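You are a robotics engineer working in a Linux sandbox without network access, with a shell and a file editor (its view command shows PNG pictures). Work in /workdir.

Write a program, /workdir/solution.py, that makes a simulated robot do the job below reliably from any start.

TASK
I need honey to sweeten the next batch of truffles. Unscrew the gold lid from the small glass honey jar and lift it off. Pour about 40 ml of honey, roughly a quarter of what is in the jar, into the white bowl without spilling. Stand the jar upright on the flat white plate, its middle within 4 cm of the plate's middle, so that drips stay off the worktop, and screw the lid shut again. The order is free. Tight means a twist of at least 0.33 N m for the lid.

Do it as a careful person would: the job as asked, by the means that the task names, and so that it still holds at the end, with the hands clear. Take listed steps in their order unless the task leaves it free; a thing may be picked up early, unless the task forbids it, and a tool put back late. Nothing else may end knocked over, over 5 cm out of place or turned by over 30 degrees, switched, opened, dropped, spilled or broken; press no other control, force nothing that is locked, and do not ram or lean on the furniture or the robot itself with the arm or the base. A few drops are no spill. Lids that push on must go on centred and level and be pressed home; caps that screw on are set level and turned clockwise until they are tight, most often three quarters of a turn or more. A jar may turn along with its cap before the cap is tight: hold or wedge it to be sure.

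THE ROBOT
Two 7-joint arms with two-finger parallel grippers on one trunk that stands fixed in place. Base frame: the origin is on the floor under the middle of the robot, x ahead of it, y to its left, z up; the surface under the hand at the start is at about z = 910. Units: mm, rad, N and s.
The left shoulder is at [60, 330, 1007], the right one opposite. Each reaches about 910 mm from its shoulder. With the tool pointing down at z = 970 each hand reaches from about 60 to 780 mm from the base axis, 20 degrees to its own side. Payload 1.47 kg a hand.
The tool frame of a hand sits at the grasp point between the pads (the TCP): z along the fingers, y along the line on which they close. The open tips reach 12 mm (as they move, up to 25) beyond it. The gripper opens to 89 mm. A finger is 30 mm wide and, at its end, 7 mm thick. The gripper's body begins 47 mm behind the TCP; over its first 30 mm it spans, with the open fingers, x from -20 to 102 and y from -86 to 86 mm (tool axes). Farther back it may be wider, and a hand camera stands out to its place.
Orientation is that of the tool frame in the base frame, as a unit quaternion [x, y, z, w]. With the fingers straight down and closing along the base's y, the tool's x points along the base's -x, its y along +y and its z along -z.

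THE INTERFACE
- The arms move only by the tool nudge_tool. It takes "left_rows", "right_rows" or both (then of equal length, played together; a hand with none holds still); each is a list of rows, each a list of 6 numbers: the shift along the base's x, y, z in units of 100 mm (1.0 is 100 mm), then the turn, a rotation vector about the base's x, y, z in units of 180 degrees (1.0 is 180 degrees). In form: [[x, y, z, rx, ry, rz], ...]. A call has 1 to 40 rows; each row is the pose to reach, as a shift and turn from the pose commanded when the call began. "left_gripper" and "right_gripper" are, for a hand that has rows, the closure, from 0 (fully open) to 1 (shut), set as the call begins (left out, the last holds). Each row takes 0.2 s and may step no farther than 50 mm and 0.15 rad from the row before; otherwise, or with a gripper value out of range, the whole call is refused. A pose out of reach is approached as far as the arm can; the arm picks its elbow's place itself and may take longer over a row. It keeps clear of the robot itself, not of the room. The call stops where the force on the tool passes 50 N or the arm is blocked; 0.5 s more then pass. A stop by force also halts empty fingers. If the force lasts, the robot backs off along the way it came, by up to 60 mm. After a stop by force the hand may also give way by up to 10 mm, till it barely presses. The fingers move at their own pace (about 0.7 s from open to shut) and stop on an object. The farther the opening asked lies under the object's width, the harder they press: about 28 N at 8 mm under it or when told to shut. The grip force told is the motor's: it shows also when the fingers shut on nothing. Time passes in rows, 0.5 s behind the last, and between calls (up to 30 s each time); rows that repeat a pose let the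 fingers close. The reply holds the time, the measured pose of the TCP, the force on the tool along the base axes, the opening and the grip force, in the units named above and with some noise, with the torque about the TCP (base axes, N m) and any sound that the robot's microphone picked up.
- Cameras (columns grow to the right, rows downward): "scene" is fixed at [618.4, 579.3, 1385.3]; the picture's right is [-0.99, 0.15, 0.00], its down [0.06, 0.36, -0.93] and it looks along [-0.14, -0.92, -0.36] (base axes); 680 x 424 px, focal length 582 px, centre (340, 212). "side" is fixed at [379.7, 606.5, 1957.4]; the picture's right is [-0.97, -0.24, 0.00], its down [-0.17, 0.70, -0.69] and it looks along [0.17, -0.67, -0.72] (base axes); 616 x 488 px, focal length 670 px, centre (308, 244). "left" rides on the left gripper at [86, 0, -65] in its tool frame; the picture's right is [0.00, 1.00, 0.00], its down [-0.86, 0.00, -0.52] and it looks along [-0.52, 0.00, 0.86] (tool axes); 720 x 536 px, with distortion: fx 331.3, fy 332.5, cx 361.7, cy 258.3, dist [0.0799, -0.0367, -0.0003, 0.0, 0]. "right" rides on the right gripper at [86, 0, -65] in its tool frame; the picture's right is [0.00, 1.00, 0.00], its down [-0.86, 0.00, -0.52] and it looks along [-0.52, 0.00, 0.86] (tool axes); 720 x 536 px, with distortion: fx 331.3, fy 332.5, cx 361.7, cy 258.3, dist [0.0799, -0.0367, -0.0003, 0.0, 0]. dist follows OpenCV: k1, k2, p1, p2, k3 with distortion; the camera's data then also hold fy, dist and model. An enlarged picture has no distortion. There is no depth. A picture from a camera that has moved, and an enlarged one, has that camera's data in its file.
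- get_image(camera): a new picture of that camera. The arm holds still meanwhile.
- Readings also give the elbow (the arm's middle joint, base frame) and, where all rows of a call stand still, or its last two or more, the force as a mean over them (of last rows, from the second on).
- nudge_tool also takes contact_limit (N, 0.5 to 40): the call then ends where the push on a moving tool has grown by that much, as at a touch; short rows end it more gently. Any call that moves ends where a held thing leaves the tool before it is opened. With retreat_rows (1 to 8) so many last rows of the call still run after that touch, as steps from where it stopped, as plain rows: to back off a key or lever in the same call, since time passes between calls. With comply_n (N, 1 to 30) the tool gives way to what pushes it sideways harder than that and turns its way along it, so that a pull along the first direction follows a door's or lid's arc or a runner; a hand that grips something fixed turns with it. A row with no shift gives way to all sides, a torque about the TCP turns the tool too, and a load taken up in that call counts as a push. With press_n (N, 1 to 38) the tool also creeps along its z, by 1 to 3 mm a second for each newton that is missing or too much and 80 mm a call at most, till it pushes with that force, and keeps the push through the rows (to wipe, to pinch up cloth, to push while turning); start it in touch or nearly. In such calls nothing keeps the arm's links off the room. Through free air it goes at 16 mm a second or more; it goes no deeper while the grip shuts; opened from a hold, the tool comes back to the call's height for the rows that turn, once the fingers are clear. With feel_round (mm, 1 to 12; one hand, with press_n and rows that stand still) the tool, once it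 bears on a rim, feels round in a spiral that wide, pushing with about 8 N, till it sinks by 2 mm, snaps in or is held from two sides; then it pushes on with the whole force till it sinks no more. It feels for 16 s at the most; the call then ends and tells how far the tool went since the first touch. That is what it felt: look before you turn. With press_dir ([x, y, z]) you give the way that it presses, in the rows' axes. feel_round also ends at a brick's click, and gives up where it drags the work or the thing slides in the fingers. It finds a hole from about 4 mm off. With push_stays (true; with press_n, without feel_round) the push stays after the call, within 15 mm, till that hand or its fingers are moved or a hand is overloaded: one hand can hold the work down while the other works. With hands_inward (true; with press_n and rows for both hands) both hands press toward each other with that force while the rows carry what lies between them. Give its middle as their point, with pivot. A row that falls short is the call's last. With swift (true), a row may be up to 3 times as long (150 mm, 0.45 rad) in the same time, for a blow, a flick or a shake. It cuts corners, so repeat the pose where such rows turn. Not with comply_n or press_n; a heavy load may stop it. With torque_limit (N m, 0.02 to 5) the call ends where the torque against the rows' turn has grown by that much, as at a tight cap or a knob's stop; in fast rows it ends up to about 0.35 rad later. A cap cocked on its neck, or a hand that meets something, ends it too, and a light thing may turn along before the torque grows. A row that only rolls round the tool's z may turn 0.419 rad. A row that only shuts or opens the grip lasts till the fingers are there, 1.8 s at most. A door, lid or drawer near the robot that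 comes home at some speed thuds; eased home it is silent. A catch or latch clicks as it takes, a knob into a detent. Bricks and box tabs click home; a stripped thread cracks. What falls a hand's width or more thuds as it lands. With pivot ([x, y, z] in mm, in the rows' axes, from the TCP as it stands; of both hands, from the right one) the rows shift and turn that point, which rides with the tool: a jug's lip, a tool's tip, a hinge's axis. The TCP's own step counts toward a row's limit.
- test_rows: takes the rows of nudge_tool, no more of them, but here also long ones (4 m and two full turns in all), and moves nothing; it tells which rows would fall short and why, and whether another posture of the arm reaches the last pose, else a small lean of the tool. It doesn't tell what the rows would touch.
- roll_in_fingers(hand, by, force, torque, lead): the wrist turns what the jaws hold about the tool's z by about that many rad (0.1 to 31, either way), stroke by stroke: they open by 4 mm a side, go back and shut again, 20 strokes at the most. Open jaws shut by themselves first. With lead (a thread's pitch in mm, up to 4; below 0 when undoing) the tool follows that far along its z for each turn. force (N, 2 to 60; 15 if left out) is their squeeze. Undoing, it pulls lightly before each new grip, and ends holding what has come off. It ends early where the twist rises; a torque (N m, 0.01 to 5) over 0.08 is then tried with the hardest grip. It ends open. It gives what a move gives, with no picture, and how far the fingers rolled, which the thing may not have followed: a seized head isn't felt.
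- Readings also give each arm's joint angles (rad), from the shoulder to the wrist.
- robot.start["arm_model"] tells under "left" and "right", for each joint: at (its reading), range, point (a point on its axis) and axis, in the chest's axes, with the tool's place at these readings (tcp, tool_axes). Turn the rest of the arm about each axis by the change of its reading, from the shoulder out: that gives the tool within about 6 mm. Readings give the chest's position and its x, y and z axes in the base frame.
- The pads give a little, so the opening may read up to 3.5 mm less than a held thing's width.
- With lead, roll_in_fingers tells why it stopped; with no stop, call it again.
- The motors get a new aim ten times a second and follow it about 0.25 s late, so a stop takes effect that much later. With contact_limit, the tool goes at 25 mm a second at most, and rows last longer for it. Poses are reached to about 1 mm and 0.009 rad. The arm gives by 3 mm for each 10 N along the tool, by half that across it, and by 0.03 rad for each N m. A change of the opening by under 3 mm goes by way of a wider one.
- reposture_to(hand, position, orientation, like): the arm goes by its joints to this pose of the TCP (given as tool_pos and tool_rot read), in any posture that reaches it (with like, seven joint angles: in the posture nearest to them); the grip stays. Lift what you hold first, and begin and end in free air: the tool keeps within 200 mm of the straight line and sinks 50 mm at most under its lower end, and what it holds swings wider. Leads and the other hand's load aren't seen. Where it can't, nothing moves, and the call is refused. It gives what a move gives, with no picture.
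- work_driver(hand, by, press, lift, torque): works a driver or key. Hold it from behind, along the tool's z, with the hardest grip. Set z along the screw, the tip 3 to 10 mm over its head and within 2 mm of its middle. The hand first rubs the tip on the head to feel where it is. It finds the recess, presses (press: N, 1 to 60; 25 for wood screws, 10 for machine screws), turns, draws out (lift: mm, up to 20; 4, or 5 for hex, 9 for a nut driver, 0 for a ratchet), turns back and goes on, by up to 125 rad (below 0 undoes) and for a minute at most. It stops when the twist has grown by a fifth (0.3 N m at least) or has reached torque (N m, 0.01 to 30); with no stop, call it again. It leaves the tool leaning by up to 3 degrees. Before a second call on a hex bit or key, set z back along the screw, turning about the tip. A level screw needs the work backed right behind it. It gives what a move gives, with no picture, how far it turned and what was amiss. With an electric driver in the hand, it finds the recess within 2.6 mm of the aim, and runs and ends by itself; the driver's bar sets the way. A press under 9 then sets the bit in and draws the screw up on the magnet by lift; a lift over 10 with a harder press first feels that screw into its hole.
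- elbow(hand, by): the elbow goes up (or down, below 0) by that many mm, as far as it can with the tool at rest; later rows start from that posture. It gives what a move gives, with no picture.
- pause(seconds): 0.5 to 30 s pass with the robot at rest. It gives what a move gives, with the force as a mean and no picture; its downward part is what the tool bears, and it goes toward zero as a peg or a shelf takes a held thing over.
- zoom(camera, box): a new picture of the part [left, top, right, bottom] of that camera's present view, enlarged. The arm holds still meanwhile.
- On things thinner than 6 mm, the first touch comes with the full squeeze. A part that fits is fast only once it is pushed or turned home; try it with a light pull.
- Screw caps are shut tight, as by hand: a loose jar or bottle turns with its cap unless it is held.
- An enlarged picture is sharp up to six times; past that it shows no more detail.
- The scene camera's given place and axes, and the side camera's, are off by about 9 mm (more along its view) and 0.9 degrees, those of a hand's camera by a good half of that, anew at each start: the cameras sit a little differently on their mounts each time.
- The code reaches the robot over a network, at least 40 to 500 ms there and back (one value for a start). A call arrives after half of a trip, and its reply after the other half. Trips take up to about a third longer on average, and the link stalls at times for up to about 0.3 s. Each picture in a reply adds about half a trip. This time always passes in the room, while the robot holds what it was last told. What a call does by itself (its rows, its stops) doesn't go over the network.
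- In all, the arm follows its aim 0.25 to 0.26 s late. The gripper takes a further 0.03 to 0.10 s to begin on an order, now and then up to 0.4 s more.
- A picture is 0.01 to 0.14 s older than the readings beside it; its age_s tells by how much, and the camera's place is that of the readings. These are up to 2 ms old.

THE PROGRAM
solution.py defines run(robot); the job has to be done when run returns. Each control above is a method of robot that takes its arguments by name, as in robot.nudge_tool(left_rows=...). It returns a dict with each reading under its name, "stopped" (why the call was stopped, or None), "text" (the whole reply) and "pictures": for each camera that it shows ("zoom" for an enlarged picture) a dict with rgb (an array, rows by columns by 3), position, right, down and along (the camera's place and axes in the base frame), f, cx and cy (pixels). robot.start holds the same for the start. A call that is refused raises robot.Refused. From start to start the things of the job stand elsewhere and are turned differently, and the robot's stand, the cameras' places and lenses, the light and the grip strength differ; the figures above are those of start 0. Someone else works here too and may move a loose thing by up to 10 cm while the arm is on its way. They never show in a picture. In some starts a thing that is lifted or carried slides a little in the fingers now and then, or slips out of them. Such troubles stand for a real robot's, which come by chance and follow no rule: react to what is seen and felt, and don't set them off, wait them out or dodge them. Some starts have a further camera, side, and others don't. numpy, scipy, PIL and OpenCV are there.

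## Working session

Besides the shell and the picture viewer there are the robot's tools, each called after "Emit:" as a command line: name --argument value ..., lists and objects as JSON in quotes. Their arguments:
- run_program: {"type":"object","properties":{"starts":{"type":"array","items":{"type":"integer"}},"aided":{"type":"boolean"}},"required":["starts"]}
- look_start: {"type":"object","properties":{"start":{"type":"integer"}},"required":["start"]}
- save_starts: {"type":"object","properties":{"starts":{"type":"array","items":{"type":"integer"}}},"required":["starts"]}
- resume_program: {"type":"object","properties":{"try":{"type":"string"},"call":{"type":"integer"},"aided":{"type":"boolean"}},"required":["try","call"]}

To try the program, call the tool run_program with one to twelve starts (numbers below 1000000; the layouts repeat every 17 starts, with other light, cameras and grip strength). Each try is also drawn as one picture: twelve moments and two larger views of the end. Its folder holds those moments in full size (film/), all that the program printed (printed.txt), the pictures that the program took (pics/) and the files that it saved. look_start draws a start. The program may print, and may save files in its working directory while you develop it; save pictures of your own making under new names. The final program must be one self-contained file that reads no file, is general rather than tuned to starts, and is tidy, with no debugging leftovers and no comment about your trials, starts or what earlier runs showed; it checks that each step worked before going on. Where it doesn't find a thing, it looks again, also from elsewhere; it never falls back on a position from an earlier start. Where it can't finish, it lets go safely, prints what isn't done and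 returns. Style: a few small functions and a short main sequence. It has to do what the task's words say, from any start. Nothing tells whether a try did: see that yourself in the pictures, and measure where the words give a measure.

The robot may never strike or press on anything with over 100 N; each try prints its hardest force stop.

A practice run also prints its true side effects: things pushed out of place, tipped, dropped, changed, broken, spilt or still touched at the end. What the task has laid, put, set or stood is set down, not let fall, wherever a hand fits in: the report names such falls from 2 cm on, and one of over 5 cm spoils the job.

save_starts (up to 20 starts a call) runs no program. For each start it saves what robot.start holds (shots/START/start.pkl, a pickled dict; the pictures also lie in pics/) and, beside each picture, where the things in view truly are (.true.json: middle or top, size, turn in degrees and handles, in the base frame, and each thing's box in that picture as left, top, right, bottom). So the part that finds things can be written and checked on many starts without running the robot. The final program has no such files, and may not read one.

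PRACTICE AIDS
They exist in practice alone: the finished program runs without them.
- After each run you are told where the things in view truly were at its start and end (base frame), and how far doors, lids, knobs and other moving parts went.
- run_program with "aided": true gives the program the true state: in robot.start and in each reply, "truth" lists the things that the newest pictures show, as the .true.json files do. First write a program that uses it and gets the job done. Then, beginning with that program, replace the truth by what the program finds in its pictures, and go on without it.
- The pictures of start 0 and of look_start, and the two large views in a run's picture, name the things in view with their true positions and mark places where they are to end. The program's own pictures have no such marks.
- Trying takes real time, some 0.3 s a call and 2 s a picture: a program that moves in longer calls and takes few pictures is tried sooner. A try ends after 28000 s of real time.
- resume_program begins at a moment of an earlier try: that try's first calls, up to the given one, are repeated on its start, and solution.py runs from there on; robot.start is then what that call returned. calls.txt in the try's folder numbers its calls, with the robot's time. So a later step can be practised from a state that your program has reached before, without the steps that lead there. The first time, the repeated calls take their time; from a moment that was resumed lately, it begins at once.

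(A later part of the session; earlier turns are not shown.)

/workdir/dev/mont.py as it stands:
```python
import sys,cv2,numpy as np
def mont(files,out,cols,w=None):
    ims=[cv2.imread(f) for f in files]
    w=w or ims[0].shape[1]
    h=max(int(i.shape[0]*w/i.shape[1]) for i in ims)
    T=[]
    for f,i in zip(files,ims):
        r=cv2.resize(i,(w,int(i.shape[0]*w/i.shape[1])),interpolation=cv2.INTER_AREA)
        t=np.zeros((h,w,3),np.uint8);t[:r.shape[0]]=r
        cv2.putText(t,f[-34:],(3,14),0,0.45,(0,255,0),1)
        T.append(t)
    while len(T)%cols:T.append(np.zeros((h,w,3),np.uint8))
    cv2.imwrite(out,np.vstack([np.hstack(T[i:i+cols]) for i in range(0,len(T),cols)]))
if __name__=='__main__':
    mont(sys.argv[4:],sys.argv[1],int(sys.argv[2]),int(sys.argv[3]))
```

View /workdir/dev/m1.png

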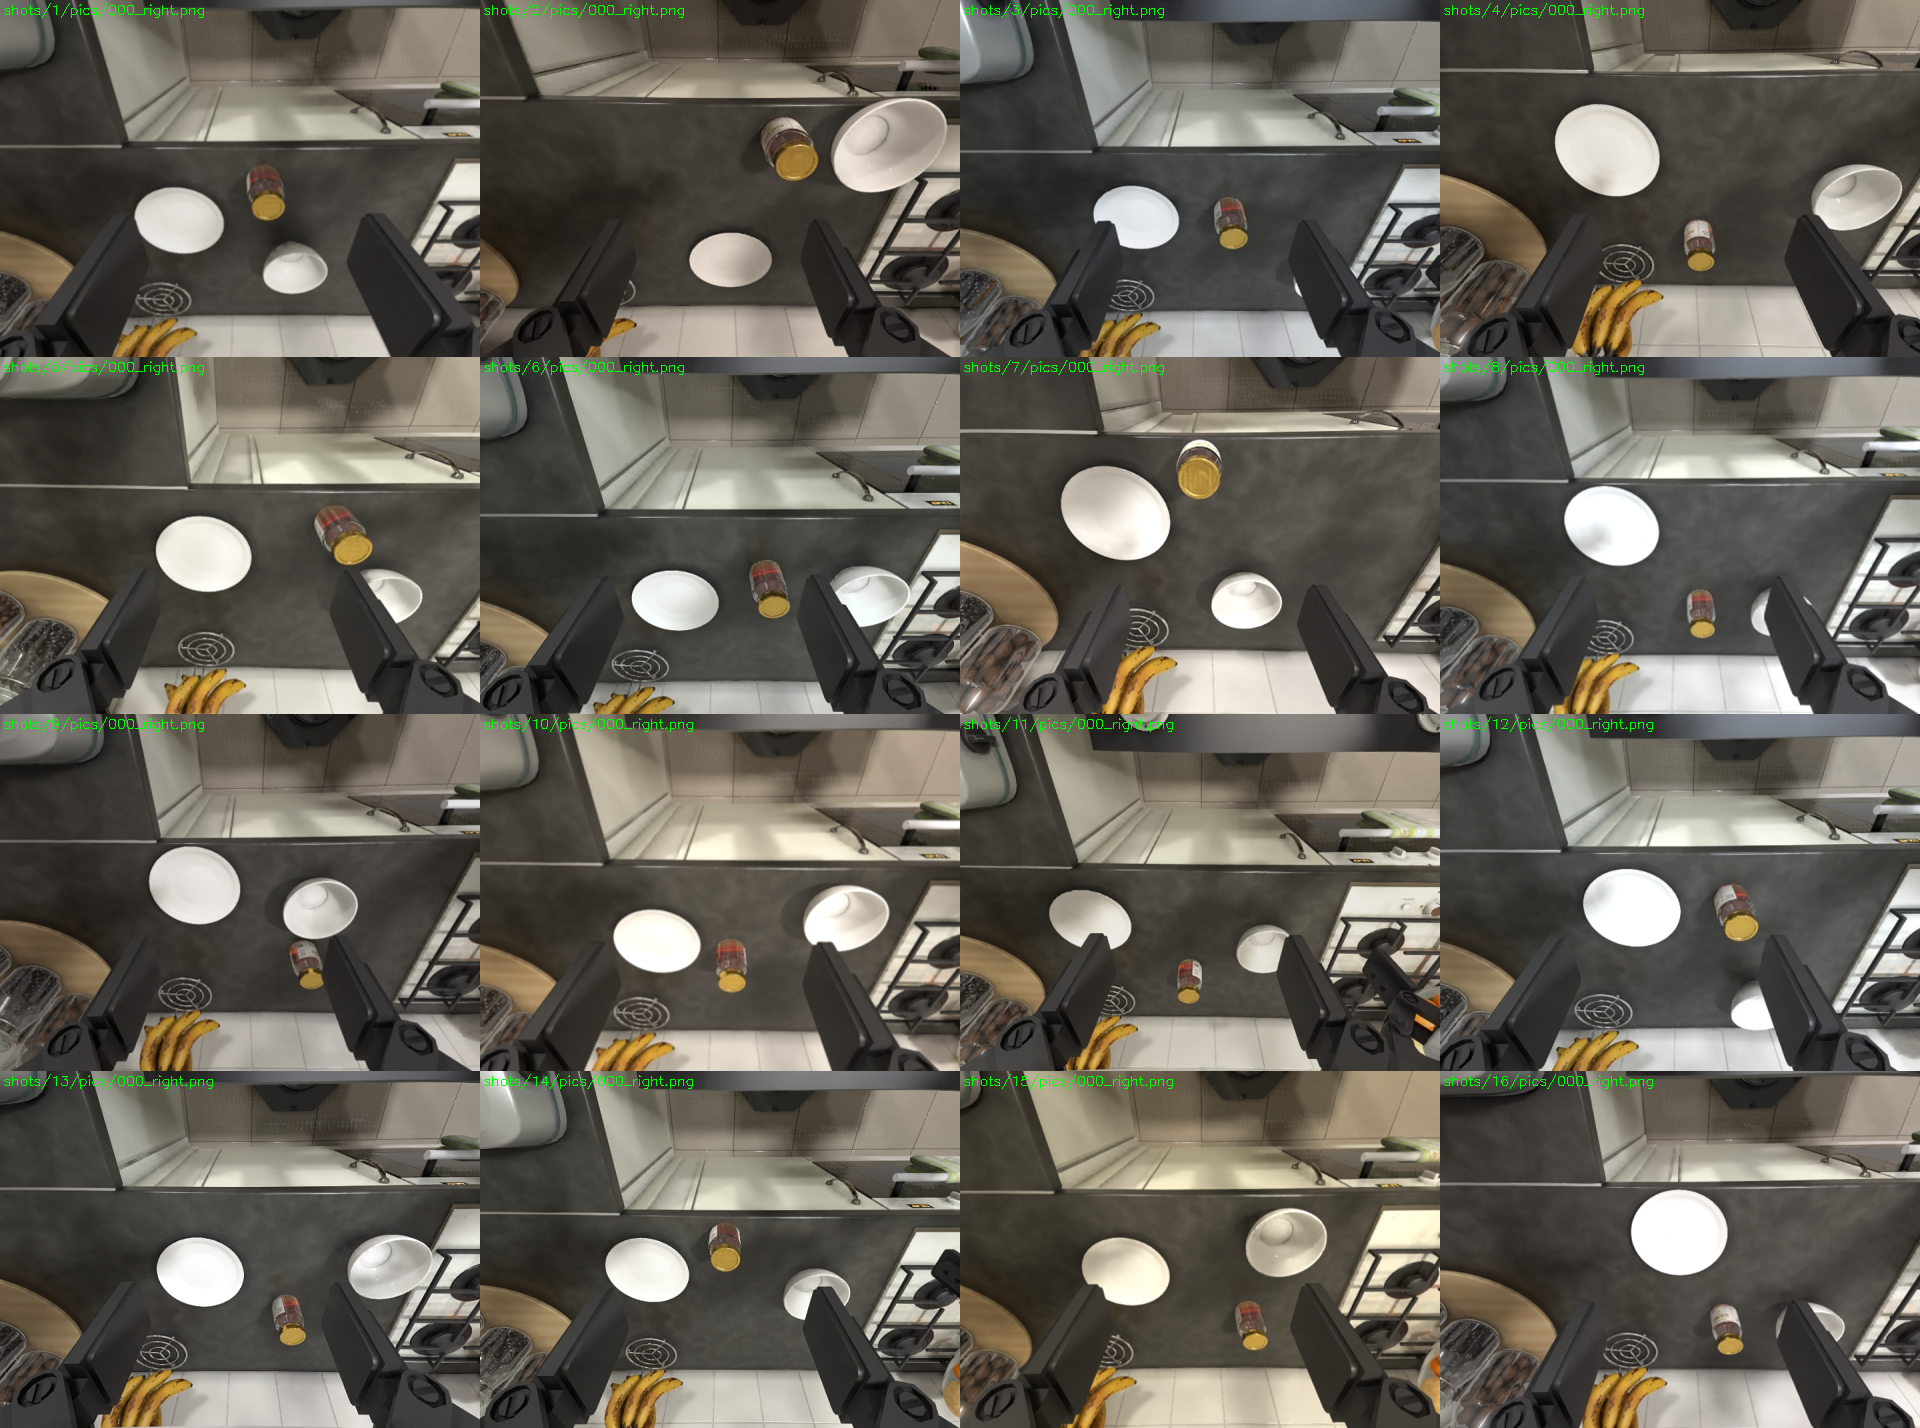

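View /workdir/dev/m2.png

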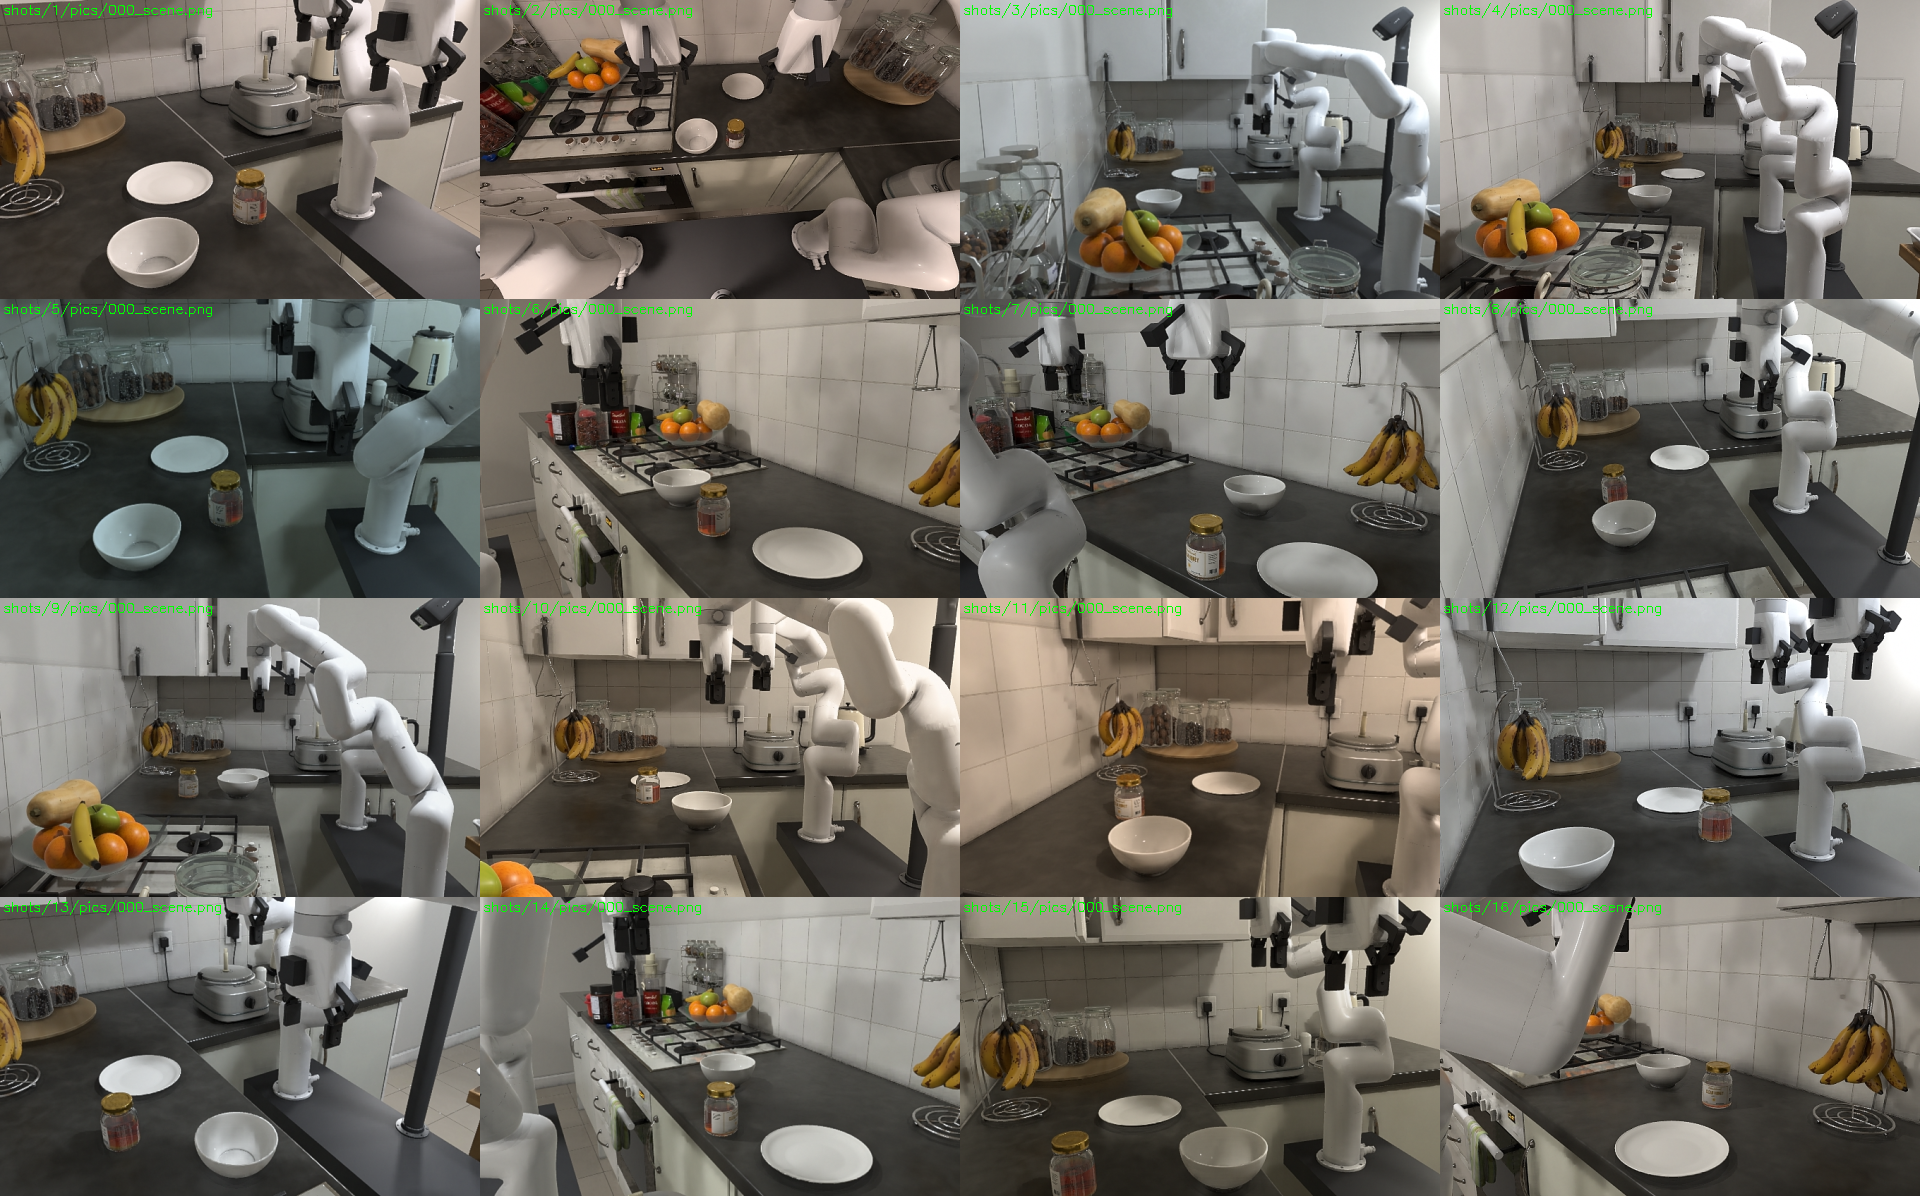

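```bash
cd /workdir; cat > dev/kin.py <<'E'
import numpy as np, pickle
from scipy.spatial.transform import Rotation as Rot
from scipy.optimize import least_squares
S=pickle.load(open('/workdir/shots/0/start.pkl','rb'))
class Arm:
    def __init__(s,hand,st=S):
        m=st['arm_model'][hand]; s.q0=np.array(m['at']); s.lim=np.array(m['range'])
        s.pt=np.array(m['point'])+st['chest position']; s.ax=np.array(m['axis']); s.ax/=np.linalg.norm(s.ax,axis=1)[:,None]
        s.tcp=np.array(m['tcp'])+st['chest position']; s.R=Rot.from_matrix(np.array(m['tool_axes']).T).as_matrix()
    def fk(s,q,full=False):
        R=np.eye(3);t=np.zeros(3);P=[];A=[]
        for i in range(7):
            P.append(R@s.pt[i]+t);A.append(R@s.ax[i])
            r=Rot.from_rotvec(s.ax[i]*(q[i]-s.q0[i])).as_matrix()
            t=t+R@(s.pt[i]-r@s.pt[i]);R=R@r
        if full: return R@s.tcp+t,R@s.R,np.array(P),np.array(A)
        return R@s.tcp+t,R@s.R
    def ik(s,p,R,seed,w=0.02,it=80):
        q=np.array(seed,float)
        for k in range(it):
            pp,RR,P,A=s.fk(q,True)
            e=np.r_[(p-pp)/300,Rot.from_matrix(R@RR.T).as_rotvec()]
            if np.abs(e).max()<2e-4: break
            J=np.vstack([np.cross(A,pp-P).T/300,A.T])
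            d=J.T@np.linalg.solve(J@J.T+1e-3*np.eye(6),e)
            d*=min(1,0.3/np.abs(d).max())
            q=np.clip(q+d,s.lim[:,0]+.02,s.lim[:,1]-.02)
        return q,np.abs(e).max()
def side(az,tilt=0,up=False):
    z=np.array([np.cos(az)*np.cos(tilt),np.sin(az)*np.cos(tilt),-np.sin(tilt)])
    y=np.array([-np.sin(az),np.cos(az),0])*(-1 if up else 1)
    return np.c_[np.cross(y,z),y,z]
if __name__=='__main__':
    np.set_printoptions(precision=2,suppress=True,linewidth=200)
    L=Arm('left');rng=np.random.default_rng(0)
    print(side(0))
    for p in ([450,-50,1110],[480,-100,1110]):
      for az in (-30,-45,-60,-75,-90):
        sols=[]
        for k in range(30):
            seed=np.r_[rng.uniform(0,1.2),rng.uniform(-.5,.8),rng.uniform(-.5,.5),rng.uniform(.5,1.5),rng.uniform(-3,3),rng.uniform(-1.5,2),rng.uniform(-3,3)]
            q,e=L.ik(np.array(p,float),side(np.radians(az)),seed)
            if e<1e-3: sols.append(q)
        print(p,az,len(sols))
        for q in sols[:5]:
            _,_,P,_=L.fk(q,True);print('   ',q,P[3].round(),P[4].round())
E
python3 dev/kin.py
```

```text
[[-0. -0.  1.]
 [ 0.  1.  0.]
 [-1.  0. -0.]]
[450, -50, 1110] -30 25
    [-0.59 -1.08  1.3   2.33  3.03  0.36  1.12] [-122.  148. 1156.] [ 202.   14. 1143.]
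    [ 0.78 -0.28  0.08  2.43 -2.58  0.66 -0.44] [  35.  348. 1303.] [ 253.  102. 1179.]
    [-0.86 -1.14  1.34  2.6  -0.2  -0.86 -1.9 ] [ -73.   99. 1139.] [ 272.  136. 1085.]
    [-1.1  -0.18  2.07  2.54  0.53 -1.04  3.03] [  65.  239. 1290.] [ 232.   66. 1034.]
    [ 0.65 -0.28  0.21  2.43 -2.58  0.64 -0.4 ] [  28.  341. 1303.] [ 251.   99. 1180.]
[450, -50, 1110] -45 4
    [ 0.14 -0.36  0.61  2.43  3.02  0.58  0.3 ] [  -5.  309. 1297.] [ 259.  109. 1183.]
    [ 1.82  0.1  -1.1   2.6  -0.07 -1.07 -3.02] [  92.  268. 1296.] [ 282.  131. 1035.]
    [ 0.19 -0.34  0.56  2.43  3.03  0.58  0.28] [  -1.  313. 1298.] [ 261.  110. 1183.]
    [-0.49 -0.82  1.17  2.46  2.84  0.7   0.99] [ -94.  194. 1222.] [ 231.   80. 1152.]
[450, -50, 1110] -60 25
    [ 2.35 -1.03 -1.39  2.61  0.05 -0.81  2.11] [ 269.  469. 1167.] [ 270.  131. 1071.]
    [ 0.96 -0.28 -0.27  2.43  2.53  0.65  0.43] [  52.  365. 1302.] [ 299.  148. 1179.]
    [ 0.12 -0.32  0.52  2.46  2.51  0.79  0.65] [   7.  310. 1299.] [ 287.  141. 1170.]
    [ 2.33 -0.91 -1.44  2.61 -0.07 -0.81  2.29] [ 254.  460. 1191.] [ 277.  135. 1060.]
    [ 0.13  0.12  0.38  2.5  -0.61 -1.1  -2.88] [ 139.  300. 1292.] [ 343.  173. 1037.]
[450, -50, 1110] -75 20
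    [ 0.86  0.3  -0.55  2.25 -1.01 -1.34 -2.52] [ 165.  251. 1274.] [ 429.  200. 1048.]
    [ 1.24  0.45 -1.01  2.22 -0.93 -1.49 -2.39] [ 151.  200. 1259.] [ 436.  202. 1054.]
    [ 2.26 -1.37 -1.26  2.53  0.41 -0.38  1.53] [ 280.  517. 1080.] [ 313.  169. 1113.]
    [ 0.8   0.29 -0.49  2.25 -1.01 -1.33 -2.53] [ 166.  256. 1275.] [ 428.  200. 1048.]
    [-0.11  0.28  0.49  2.28 -1.09 -1.13 -2.68] [ 187.  319. 1276.] [ 419.  197. 1042.]
[450, -50, 1110] -90 23
    [ 1.67  1.68 -1.83  2.4  -3.03  2.27  1.91] [ 83.  34. 988.] [ 378.  197. 1085.]
    [ 2.45 -0.97 -1.83  1.93 -2.02 -0.65 -2.28] [ 285.  450. 1160.] [ 507.  197. 1060.]
    [ 0.74 -0.06 -0.35  2.27  1.8   1.25  0.88] [  96.  321. 1302.] [ 391.  197. 1158.]
    [ 0.13  0.44  0.19  1.96 -1.4  -1.31 -2.43] [ 228.  298. 1251.] [ 500.  197. 1052.]
    [-0.63 -0.1   0.98  2.27  1.85  1.34  0.91] [  86.  295. 1301.] [ 390.  197. 1157.]
[480, -100, 1110] -30 24
    [ 0.8  -0.08  0.08  2.24 -2.54  0.68 -0.48] [  76.  307. 1303.] [ 284.   54. 1177.]
    [ 1.78 -0.14 -0.86  2.26 -2.54  0.74 -0.59] [ 100.  328. 1302.] [ 287.   60. 1173.]
    [ 1.59 -0.11 -0.68  2.26 -2.54  0.72 -0.56] [  93.  322. 1303.] [ 286.   58. 1175.]
    [ 0.55 -0.09  0.33  2.24 -2.54  0.67 -0.46] [  71.  303. 1303.] [ 283.   53. 1178.]
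    [-0.78 -1.12  1.42  2.12  3.03  0.31  1.2 ] [ -88.  109. 1141.] [ 231.  -38. 1137.]
[480, -100, 1110] -45 6
    [ 1.25  0.22 -0.48  2.39 -0.01 -1.02 -3.03] [ 117.  235. 1283.] [ 311.   80. 1034.]
    [-0.09  0.34  1.03  2.39  0.14 -1.04  2.78] [ 187.  297. 1274.] [ 286.   55. 1039.]
    [ 2.2   1.82 -1.86  2.34  2.84  0.95  2.04] [-68.  67. 950.] [ 257.   26. 1076.]
    [-0.75 -0.93  1.37  2.27  2.87  0.69  1.14] [ -73.  137. 1190.] [ 257.   26. 1142.]
    [-0.6  -0.46  1.32  2.24  2.99  0.59  0.57] [ -11.  221. 1275.] [ 276.   45. 1174.]
[480, -100, 1110] -60 24
    [ 0.8  -0.09 -0.08  2.24  2.59  0.66  0.45] [  81.  314. 1303.] [ 328.   97. 1178.]
    [-0.02  0.29  0.66  2.33 -0.51 -0.98 -3.03] [ 185.  300. 1276.] [ 364.  118. 1034.]
    [ 0.11 -0.11  0.59  2.25  2.58  0.7   0.51] [  68.  300. 1303.] [ 324.   95. 1176.]
    [ 0.53 -0.09  0.18  2.25  2.58  0.67  0.47] [  77.  309. 1303.] [ 327.   97. 1178.]
    [ 0.89  0.26 -0.35  2.3  -0.56 -1.09 -2.76] [ 151.  245. 1277.] [ 381.  128. 1040.]
[480, -100, 1110] -75 27
    [ 2.47 -1.24 -1.43  1.9   3.03 -0.05 -1.11] [ 308.  459. 1108.] [ 482.  156. 1144.]
    [-0.63  0.89  1.35  2.22 -0.97 -0.55  3.03] [ 280.  428. 1182.] [ 408.  136. 1034.]
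    [ 2.46 -1.19 -1.39  1.92  2.73 -0.04 -0.73] [ 301.  459. 1125.] [ 465.  152. 1166.]
    [ 0.1   0.4   0.37  2.09 -1.04 -1.05 -2.66] [ 215.  295. 1258.] [ 450.  148. 1043.]
    [-0.67  1.24  1.71  1.9   3.03 -0.05 -1.11] [ 308.  459. 1108.] [ 482.  156. 1144.]
[480, -100, 1110] -90 22
    [ 0.4   0.57 -0.05  1.73 -1.31 -1.32 -2.32] [ 246.  253. 1226.] [ 535.  147. 1058.]
    [ 2.77 -0.84 -2.13  1.73 -1.79 -0.8  -2.34] [ 297.  374. 1181.] [ 535.  147. 1057.]
    [ 2.41 -0.33 -1.81  2.08  1.69  0.91  0.84] [ 174.  363. 1280.] [ 423.  147. 1161.]
    [-0.49  1.33  1.64  1.58 -3.03 -0.47 -1.42] [ 335.  417. 1080.] [ 555.  147. 1121.]
    [-1.36 -0.68  1.56  2.15  2.26  1.74  1.13] [  72.  138. 1234.] [ 411.  147. 1142.]
```

```bash
cd /workdir; cat > dev/lib.py <<'E'
import numpy as np, cv2, pickle
from scipy.spatial.transform import Rotation as Rot
np.set_printoptions(precision=2,suppress=True,linewidth=200)
DOWN=np.diag([-1.,1,-1])
def rz(a): return Rot.from_rotvec([0,0,a]).as_matrix()
def side(az,tilt=0):
    z=np.array([np.cos(az)*np.cos(tilt),np.sin(az)*np.cos(tilt),-np.sin(tilt)])
    y=np.array([-np.sin(az),np.cos(az),0])
    x=np.cross(y,z)
    if x[2]>0: x,y=-x,-y
    return np.c_[x,y,z]
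class B:
    def __init__(s,robot): s.r=robot; s.s=robot.start; s.n=0
    def call(s,name,show=True,**k):
        o=getattr(s.r,name)(**k)
        if 'left_tool_pos' in o: s.s=o
        if show: print('>>',name,{a:b for a,b in k.items() if 'rows' not in a},'\n',o['text'])
        return o
    def pose(s,h): return np.array(s.s[h+'_tool_pos']),Rot.from_quat(s.s[h+'_tool_rot']).as_matrix()
    def move(s,h,p=None,R=None,step=30,turn=0.12,grip=None,show=False,hold=0,**k):
        p0,R0=s.pose(h)
        d=np.zeros(3) if p is None else np.array(p,float)-p0
        w=np.zeros(3) if R is None else Rot.from_matrix(R@R0.T).as_rotvec()
        n=int(max(1,np.ceil(np.linalg.norm(d)/step),np.ceil(np.linalg.norm(w)/turn)))
        if grip is not None:k[h+'_gripper']=grip
        i=0
        while i<n:
            m=min(40-hold,n-i)
            rows=[list(np.r_[d*j/n/100,w*j/n/np.pi]) for j in range(1,m+1)]
            rows+=[rows[-1]]*hold
            o=s.call('nudge_tool',show=show,**{h+'_rows':rows},**k); i+=m
            if o['stopped']: print('STOPPED',o['stopped']);break
        return o
    def brief(s,tag=''):
        o=s.s
        print(tag,'t',o['t'],*[f"\n   {h} p{o[h+'_tool_pos']} F{o[h+'_ft_force']} T{o[h+'_ft_torque']} w{o[h+'_width']} g{o[h+'_grasp_force']} q{o[h+'_joint angles']}" for h in('left','right')])
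    def pic(s,cam,name,box=None):
        o=s.r.get_image(camera=cam) if box is None else s.r.zoom(camera=cam,box=box)
        p=o['pictures']['zoom' if box is not None else cam]
        cv2.imwrite(name+'.png',p['rgb'][...,::-1]); pickle.dump(o,open(name+'.pkl','wb'))
        return o
def truth(o,name):
    for t in o['truth']:
        if t['name']==name and 'centre' in t: return np.array(t['centre'])
def proj(c,X):
    d=np.array(X)-c['position'];z=d@c['along']
    return np.array([c['cx']+c['f']*(d@c['right'])/z,c['cy']+c['f']*(d@c['down'])/z])
def boxat(c,X,r):
    u=proj(c,X);k=c['f']*r/np.linalg.norm(np.array(X)-c['position'])
    H,W=c['rgb'].shape[:2]
    return [int(max(0,u[0]-k)),int(max(0,u[1]-k)),int(min(W,u[0]+k)),int(min(H,u[1]+k))]
E
cat > dev/e1.py <<'E'
def run(robot):
    b=B(robot); st=robot.start
    print(st['truth'])
    lid=truth(st,'lid'); sc=st['pictures']['scene']
    b.pic('scene','jar',boxat(sc,lid-[0,0,45],70))
    b.move('left',[330,230,1250])
    b.move('right',lid+[0,0,110]);b.brief('above')
    b.pic('right','above')
    b.call('pause',seconds=5); b.call('pause',seconds=5)
    b.move('right',lid+[0,0,9],step=15);b.brief('down')
    b.move('right',grip=1,show=True)
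    b.pic('scene','grip',boxat(sc,lid,120))
    b.move('right',lid+[0,0,40],step=10,hold=4,show=True)
    W=np.array([470,-70,1175.])
    b.move('right',W);b.brief('work')
    b.call('pause',seconds=5); b.call('pause',seconds=5)
    R=side(np.radians(-75)); P=W-[0,0,61]
    o=b.call('reposture_to',hand='left',position=list(P-R[:,2]*90),orientation=list(Rot.from_matrix(R).as_quat()),like=[.7,-.1,-.1,2.3,2.1,1.0,.7])
    b.pic('left','leftview')
    b.pic('scene','pre',boxat(sc,P,220))
    b.move('left',P,R,step=15);b.brief('in')
    b.move('left',grip=1,hold=4,show=True)
    b.pic('left','leftheld'); b.pic('right','rightheld')
    b.pic('scene','both',boxat(sc,P,220))
    b.call('roll_in_fingers',hand='right',by=-7,force=28,torque=2,lead=-3)
    b.pic('scene','undone',boxat(sc,P+[0,0,40],100))
E
cat dev/lib.py dev/e1.py > solution.py
```

```text
(no output)
```

Emit:
run_program --starts '[0]' --aided true

```text
start 0: the program ran to its end; ended at 77 s after 23 calls; force stops 0; side effects: honey jar is still touched; honey jar/cap is still touched; picture: runs/002_start0/film.png
truly, at the start (base frame, mm): honey jar middle [549.0, -85.0, 958.0], turned 98.0 degrees; cereal bowl middle [729.0, -58.0, 944.0], turned -101.0 degrees; side plate top [621.0, -382.0, 916.0], turned 32.0 degrees; lid middle [549.0, -85.0, 1002.0], turned 98.0 degrees; food processor dial middle [148.0, -529.0, 981.0], turned to 0.0 degrees (shut 0.0, open 60.0); side plate middle [621.0, -382.0, 920.0], turned 32.0 degrees
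truly, at the end (base frame, mm): honey jar middle [471.0, -71.0, 1120.0], turned 99.0 degrees; cereal bowl middle [729.0, -58.0, 944.0], turned -101.0 degrees; side plate top [621.0, -382.0, 916.0], turned 32.0 degrees; lid middle [470.0, -72.0, 1174.0], turned 139.0 degrees; side plate middle [621.0, -382.0, 920.0], turned 32.0 degrees
truly, parts that move: food processor dial turns from 0 (shut) to 60 (open) degrees: 0 at the start, 0 to 0 on the way, 0 at the end; spark button slides from 0 (shut) to 3 (open) mm: -0 at the start, -0 to -0 on the way, -0 at the end; front right hob knob turns from 0 (shut) to 160 (open) degrees: 0 at the start, 0 to 0 on the way, 0 at the end; back right hob knob turns from 0 (shut) to 160 (open) degrees: 0 at the start, 0 to 0 on the way, 0 at the end; back left hob knob turns from 0 (shut) to 160 (open) degrees: 0 at the start, 0 to 0 on the way, 0 at the end
_elbow: [28.9, 361.9, 1300.5]
right_tool_pos: [469.3, -70.7, 1176.4]
right_tool_rot: [0.0, 1.0, 0.0, 0.0]
right_ft_force: [-0.4, -0.1, -4.0]
right_ft_torque: [-0.01, -0.03, 0.0]
right_width: 58.7
right_grasp_force: 27.5
right_joint angles: [2.592, -0.419, -1.611, 1.292, -0.433, 1.81, -2.274]
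right_elbow: [189.9, -346.4, 1274.4]
chest position: [-0.1, -0.0, 1007.0]
chest axes: [[1.0, 0.0, -0.0001], [0.0, 1.0, 0.0], [0.0001, 0.0, 1.0]]
in t 43.4 
   left p[470.6, -69.6, 1114.3] F[-0.7, -0.1, -0.9] T[-0.04, -0.01, 0.03] w88.9 g0.0 q[0.614, -0.112, -0.079, 2.3, 2.103, 0.944, 0.775] 
   right p[469.3, -70.7, 1176.4] F[-0.3, -0.2, -3.2] T[-0.02, 0.01, 0.0] w58.7 g27.3 q[2.592, -0.419, -1.611, 1.29, -0.433, 1.81, -2.274]
>> nudge_tool {'left_gripper': 1} 
 t: 45.5
left_tool_pos: [470.3, -69.7, 1113.8]
left_tool_rot: [0.43, 0.561, -0.432, 0.56]
left_ft_force: [-0.8, 0.8, 1.2]
left_mean force: [-0.72, 0.39, -0.14]
left_ft_torque: [0.0, -0.02, -0.04]
left_width: 69.1
left_grasp_force: 27.8
left_joint angles: [0.616, -0.112, -0.077, 2.302, 2.103, 0.944, 0.775]
left_elbow: [76.9, 320.2, 1304.7]
right_tool_pos: [469.5, -70.8, 1176.4]
right_tool_rot: [0.0, 1.0, -0.001, 0.001]
right_ft_force: [0.6, -0.6, -5.2]
right_mean force: [0.8, 0.0, -4.08]
right_ft_torque: [-0.04, -0.04, 0.03]
right_width: 58.7
right_grasp_force: 27.6
right_joint angles: [2.59, -0.419, -1.611, 1.292, -0.433, 1.808, -2.274]
right_elbow: [189.9, -346.4, 1274.4]
left joints allow a turn about the tool's z of: [3.84, -2.269]
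chest position: [-0.1, -0.0, 1007.0]
chest axes: [[1.0, 0.0, -0.0001], [0.0, 1.0, 0.0], [0.0001, 0.0, 1.0]]
>> roll_in_fingers {'hand': 'right', 'by': -7, 'force': 28, 'torque': 2, 'lead': -3} 
 t: 77.0
left_tool_pos: [470.5, -69.9, 1113.4]
left_tool_rot: [0.43, 0.562, -0.432, 0.56]
left_ft_force: [0.4, -1.4, 0.0]
left_ft_torque: [0.03, -0.03, -0.05]
left_width: 68.8
left_grasp_force: 27.9
left_joint angles: [0.614, -0.11, -0.077, 2.3, 2.103, 0.944, 0.775]
left_elbow: [76.9, 320.2, 1304.7]
right_tool_pos: [470.1, -71.8, 1185.8]
right_tool_rot: [-0.339, 0.941, 0.0, 0.002]
right_ft_force: [-1.0, 0.6, 0.2]
right_ft_torque: [0.0, 0.01, -0.01]
right_width: 58.4
right_grasp_force: 27.3
right_joint angles: [2.712, -0.752, -1.272, 1.203, -0.826, 2.033, -2.745]
right_elbow: [253.4, -363.9, 1232.2]
chest position: [-0.1, -0.0, 1007.0]
chest axes: [[1.0, 0.0, -0.0001], [0.0, 1.0, 0.0], [0.0001, 0.0, 1.0]]
fingers rolled: -6.981
strokes: 3
stopped: it has come off its thread and is still held
```

```bash
cd /workdir; ls runs/* ; cat runs/002_start0/calls.txt; grep -v -E "chest|elbow|joint ang|tool_rot" runs/002_start0/printed.txt | head -130
```

```text
above.pkl
above.png
both.pkl
both.png
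calls.txt
film
film.png
grip.pkl
grip.png
jar.pkl
jar.png
leftheld.pkl
leftheld.png
leftview.pkl
leftview.png
pics
pre.pkl
pre.png
printed.txt
rightheld.pkl
rightheld.png
solution.py
undone.pkl
undone.png
1 0.1 s zoom
2 2.1 s nudge_tool
3 5.0 s nudge_tool
4 5.1 s get_image
5 10.9 s pause
6 16.6 s pause
7 18.7 s nudge_tool
8 20.4 s nudge_tool
9 20.6 s zoom
10 22.8 s nudge_tool
11 24.7 s nudge_tool
12 30.3 s pause
13 36.0 s pause
14 40.8 s reposture_to
15 41.0 s get_image
16 41.2 s zoom
17 43.4 s nudge_tool
18 45.5 s nudge_tool
19 45.6 s get_image
20 45.9 s get_image
21 46.2 s zoom
22 77.0 s roll_in_fingers
23 77.1 s zoom
[{'name': 'honey jar', 'centre': [549.0, -85.0, 958.0], 'size': [70.0, 70.0, 96.0], 'yaw': 98.0, 'tilt': 0, 'foot_top_z': [910.0, 1006.0]}, {'name': 'cereal bowl', 'centre': [729.0, -58.0, 944.0], 'size': [150.0, 148.0, 68.0], 'yaw': -101.0, 'tilt': 0, 'foot_top_z': [910.0, 978.0]}, {'name': 'side plate', 'top': [621.0, -382.0, 916.0], 'size': [117.0, 117.0], 'yaw': 32.0}, {'name': 'lid', 'centre': [549.0, -85.0, 1002.0], 'size': [60.0, 59.0, 14.0], 'yaw': 98.0, 'tilt': 0, 'foot_top_z': [995.0, 1009.0]}, {'name': 'food processor dial', 'centre': [148.0, -529.0, 981.0], 'handles': [[148.0, -521.0, 981.0]], 'moves': 'turns', 'axis': [0.0, -1.0, -0.07], 'pivot': [148.0, -536.0, 980.0], 'now': 0.0, 'shut_open': [0.0, 60.0]}, {'name': 'side plate', 'centre': [621.0, -382.0, 920.0], 'size': [200.0, 197.0, 20.0], 'yaw': 32.0, 'tilt': 0, 'foot_top_z': [910.0, 930.0]}]
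above t 5.0 
   left p[329.5, 230.0, 1248.9] F[0.5, -0.3, -0.4] T[-0.01, 0.02, 0.01] w88.9 g0.1 q[0.623, -0.445, -0.159, 1.62, -0.073, 1.962, -2.69] 
   right p[549.6, -85.2, 1110.7] F[0.7, -0.9, 0.6] T[0.0, 0.04, -0.04] w88.9 g0.0 q[2.751, -0.586, -1.808, 1.246, -0.572, 1.716, -2.335]
>> pause {'seconds': 5} 
 t: 10.9
left_tool_pos: [329.4, 229.8, 1249.0]
left_ft_force: [0.0, 0.4, -1.2]
left_mean force: [0.0, -0.01, 0.16]
left_ft_torque: [-0.01, -0.03, 0.03]
left_width: 88.9
left_grasp_force: 0.1
right_tool_pos: [549.3, -84.8, 1110.4]
right_ft_force: [-0.7, -0.2, -0.2]
right_mean force: [-0.01, -0.06, 0.04]
right_ft_torque: [-0.01, 0.0, 0.0]
right_width: 88.9
right_grasp_force: 0.1
>> pause {'seconds': 5} 
 t: 16.6
left_tool_pos: [329.4, 229.8, 1248.9]
left_ft_force: [0.1, -0.1, 0.6]
left_mean force: [-0.05, -0.05, -0.05]
left_ft_torque: [-0.03, 0.01, 0.05]
left_width: 88.9
left_grasp_force: 0.1
right_tool_pos: [549.3, -84.8, 1110.4]
right_ft_force: [-0.6, -0.4, 0.3]
right_mean force: [0.03, -0.12, -0.02]
right_ft_torque: [-0.01, 0.0, 0.0]
right_width: 88.9
right_grasp_force: 0.1
down t 18.7 
   left p[329.3, 229.8, 1249.0] F[-0.5, -0.7, -0.4] T[0.0, -0.01, 0.03] w88.9 g0.1 q[0.623, -0.445, -0.159, 1.62, -0.073, 1.962, -2.69] 
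   right p[548.5, -84.9, 1013.1] F[-0.1, -0.4, 0.2] T[0.03, 0.0, 0.0] w88.9 g0.1 q[2.594, -0.632, -1.761, 1.578, -0.623, 1.452, -2.269]
>> nudge_tool {'right_gripper': 1} 
 t: 20.4
left_tool_pos: [329.4, 229.8, 1248.9]
left_ft_force: [-0.5, 0.9, 0.6]
left_mean force: [0.0, 0.08, 0.14]
left_ft_torque: [0.0, 0.03, 0.04]
left_width: 88.9
left_grasp_force: 0.1
right_tool_pos: [548.5, -84.9, 1013.3]
right_ft_force: [0.0, -0.2, 0.0]
right_mean force: [0.03, 0.0, 0.09]
right_ft_torque: [-0.03, -0.01, -0.04]
right_width: 58.7
right_grasp_force: 28.2
right joints allow a turn about the tool's z of: [5.585, -1.047]
>> nudge_tool {} 
 t: 22.8
left_tool_pos: [329.4, 229.8, 1248.9]
left_ft_force: [-0.6, 0.3, 0.4]
left_mean force: [0.06, -0.23, 0.03]
left_ft_torque: [-0.03, 0.01, -0.01]
left_width: 88.9
left_grasp_force: 0.0
right_tool_pos: [549.7, -84.9, 1040.0]
right_ft_force: [0.4, -0.4, -3.4]
right_mean force: [0.07, -0.06, -3.81]
right_ft_torque: [0.04, -0.03, 0.0]
right_width: 58.7
right_grasp_force: 27.5
right joints allow a turn about the tool's z of: [5.585, -0.873]
work t 24.7 
   left p[329.5, 229.7, 1248.9] F[-0.2, -0.3, -1.2] T[0.03, 0.0, 0.01] w88.9 g0.1 q[0.623, -0.445, -0.159, 1.62, -0.073, 1.962, -2.69] 
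   right p[469.1, -70.8, 1176.8] F[-0.4, 0.4, -4.0] T[-0.01, 0.0, 0.02] w58.7 g27.8 q[2.59, -0.417, -1.611, 1.29, -0.433, 1.81, -2.274]
>> pause {'seconds': 5} 
 t: 30.3
left_tool_pos: [329.4, 229.8, 1248.9]
left_ft_force: [0.0, 0.8, -0.9]
left_mean force: [0.03, -0.01, -0.07]
left_ft_torque: [0.0, 0.0, -0.03]
left_width: 88.9
left_grasp_force: 0.1
right_tool_pos: [469.3, -70.7, 1176.3]
right_ft_force: [0.1, 0.4, -4.5]
right_mean force: [-0.11, 0.05, -4.0]
right_ft_torque: [-0.03, -0.04, -0.01]
right_width: 58.7
right_grasp_force: 27.8
>> pause {'seconds': 5} 
 t: 36.0
left_tool_pos: [329.4, 229.8, 1248.9]
left_ft_force: [0.5, 0.5, -0.4]
left_mean force: [0.03, 0.14, -0.02]
left_ft_torque: [0.0, 0.02, 0.0]
left_width: 88.9
left_grasp_force: 0.1
right_tool_pos: [469.3, -70.7, 1176.4]
right_ft_force: [-0.1, -0.5, -4.4]
right_mean force: [0.07, -0.05, -3.99]
right_ft_torque: [-0.02, -0.01, 0.02]
right_width: 58.7
right_grasp_force: 28.1
>> reposture_to {'hand': 'left', 'position': [np.float64(446.7062859407731), np.float64(16.93332436601615), np.float64(1114.0)], 'orientation': [np.float64(0.4304593345768794), np.float64(0.5609855267969309), np.float64(-0.4304593345768794), np.float64(0.5609855267969309)], 'like': [0.7, -0.1, -0.1, 2.3, 2.1, 1.0, 0.7]} 
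 t: 40.8
left_tool_pos: [446.9, 17.0, 1114.1]
left_ft_force: [-0.2, -0.4, 1.0]
left_ft_torque: [0.01, 0.01, 0.0]
left_width: 88.9
left_grasp_force: 0.0
right_tool_pos: [469.3, -70.7, 1176.4]
right_ft_force: [-0.4, -0.1, -4.0]
right_ft_torque: [-0.01, -0.03, 0.0]
right_width: 58.7
right_grasp_force: 27.5
in t 43.4 
   left p[470.6, -69.6, 1114.3] F[-0.7, -0.1, -0.9] T[-0.04, -0.01, 0.03] w88.9 g0.0 q[0.614, -0.112, -0.079, 2.3, 2.103, 0.944, 0.775] 
   right p[469.3, -70.7, 1176.4] F[-0.3, -0.2, -3.2] T[-0.02, 0.01, 0.0] w58.7 g27.3 q[2.592, -0.419, -1.611, 1.29, -0.433, 1.81, -2.274]
>> nudge_tool {'left_gripper': 1} 
 t: 45.5
left_tool_pos: [470.3, -69.7, 1113.8]
left_ft_force: [-0.8, 0.8, 1.2]
left_mean force: [-0.72, 0.39, -0.14]
left_ft_torque: [0.0, -0.02, -0.04]
left_width: 69.1
left_grasp_force: 27.8
right_tool_pos: [469.5, -70.8, 1176.4]
right_ft_force: [0.6, -0.6, -5.2]
right_mean force: [0.8, 0.0, -4.08]
right_ft_torque: [-0.04, -0.04, 0.03]
right_width: 58.7
right_grasp_force: 27.6
left joints allow a turn about the tool's z of: [3.84, -2.269]
>> roll_in_fingers {'hand': 'right', 'by': -7, 'force': 28, 'torque': 2, 'lead': -3} 
 t: 77.0
left_tool_pos: [470.5, -69.9, 1113.4]
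left_ft_force: [0.4, -1.4, 0.0]
```

View /workdir/runs/002_start0/film.png

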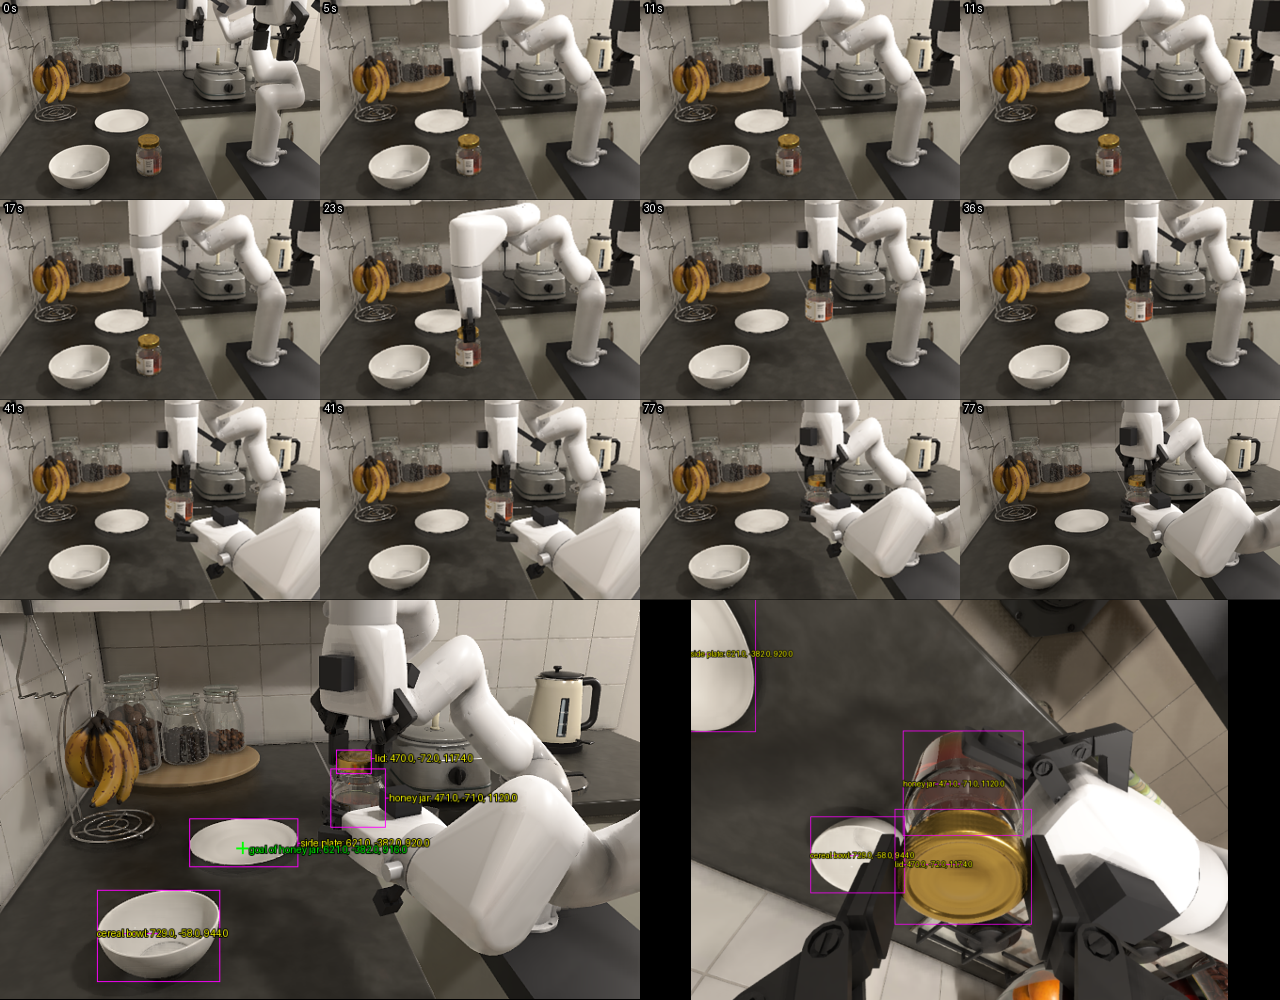

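```bash
cd /workdir; R=runs/002_start0; python3 dev/mont.py dev/m.png 3 640 $R/jar.png $R/above.png $R/grip.png $R/leftview.png $R/leftheld.png $R/rightheld.png $R/pre.png $R/both.png $R/undone.png
```

```text
(no output)
```

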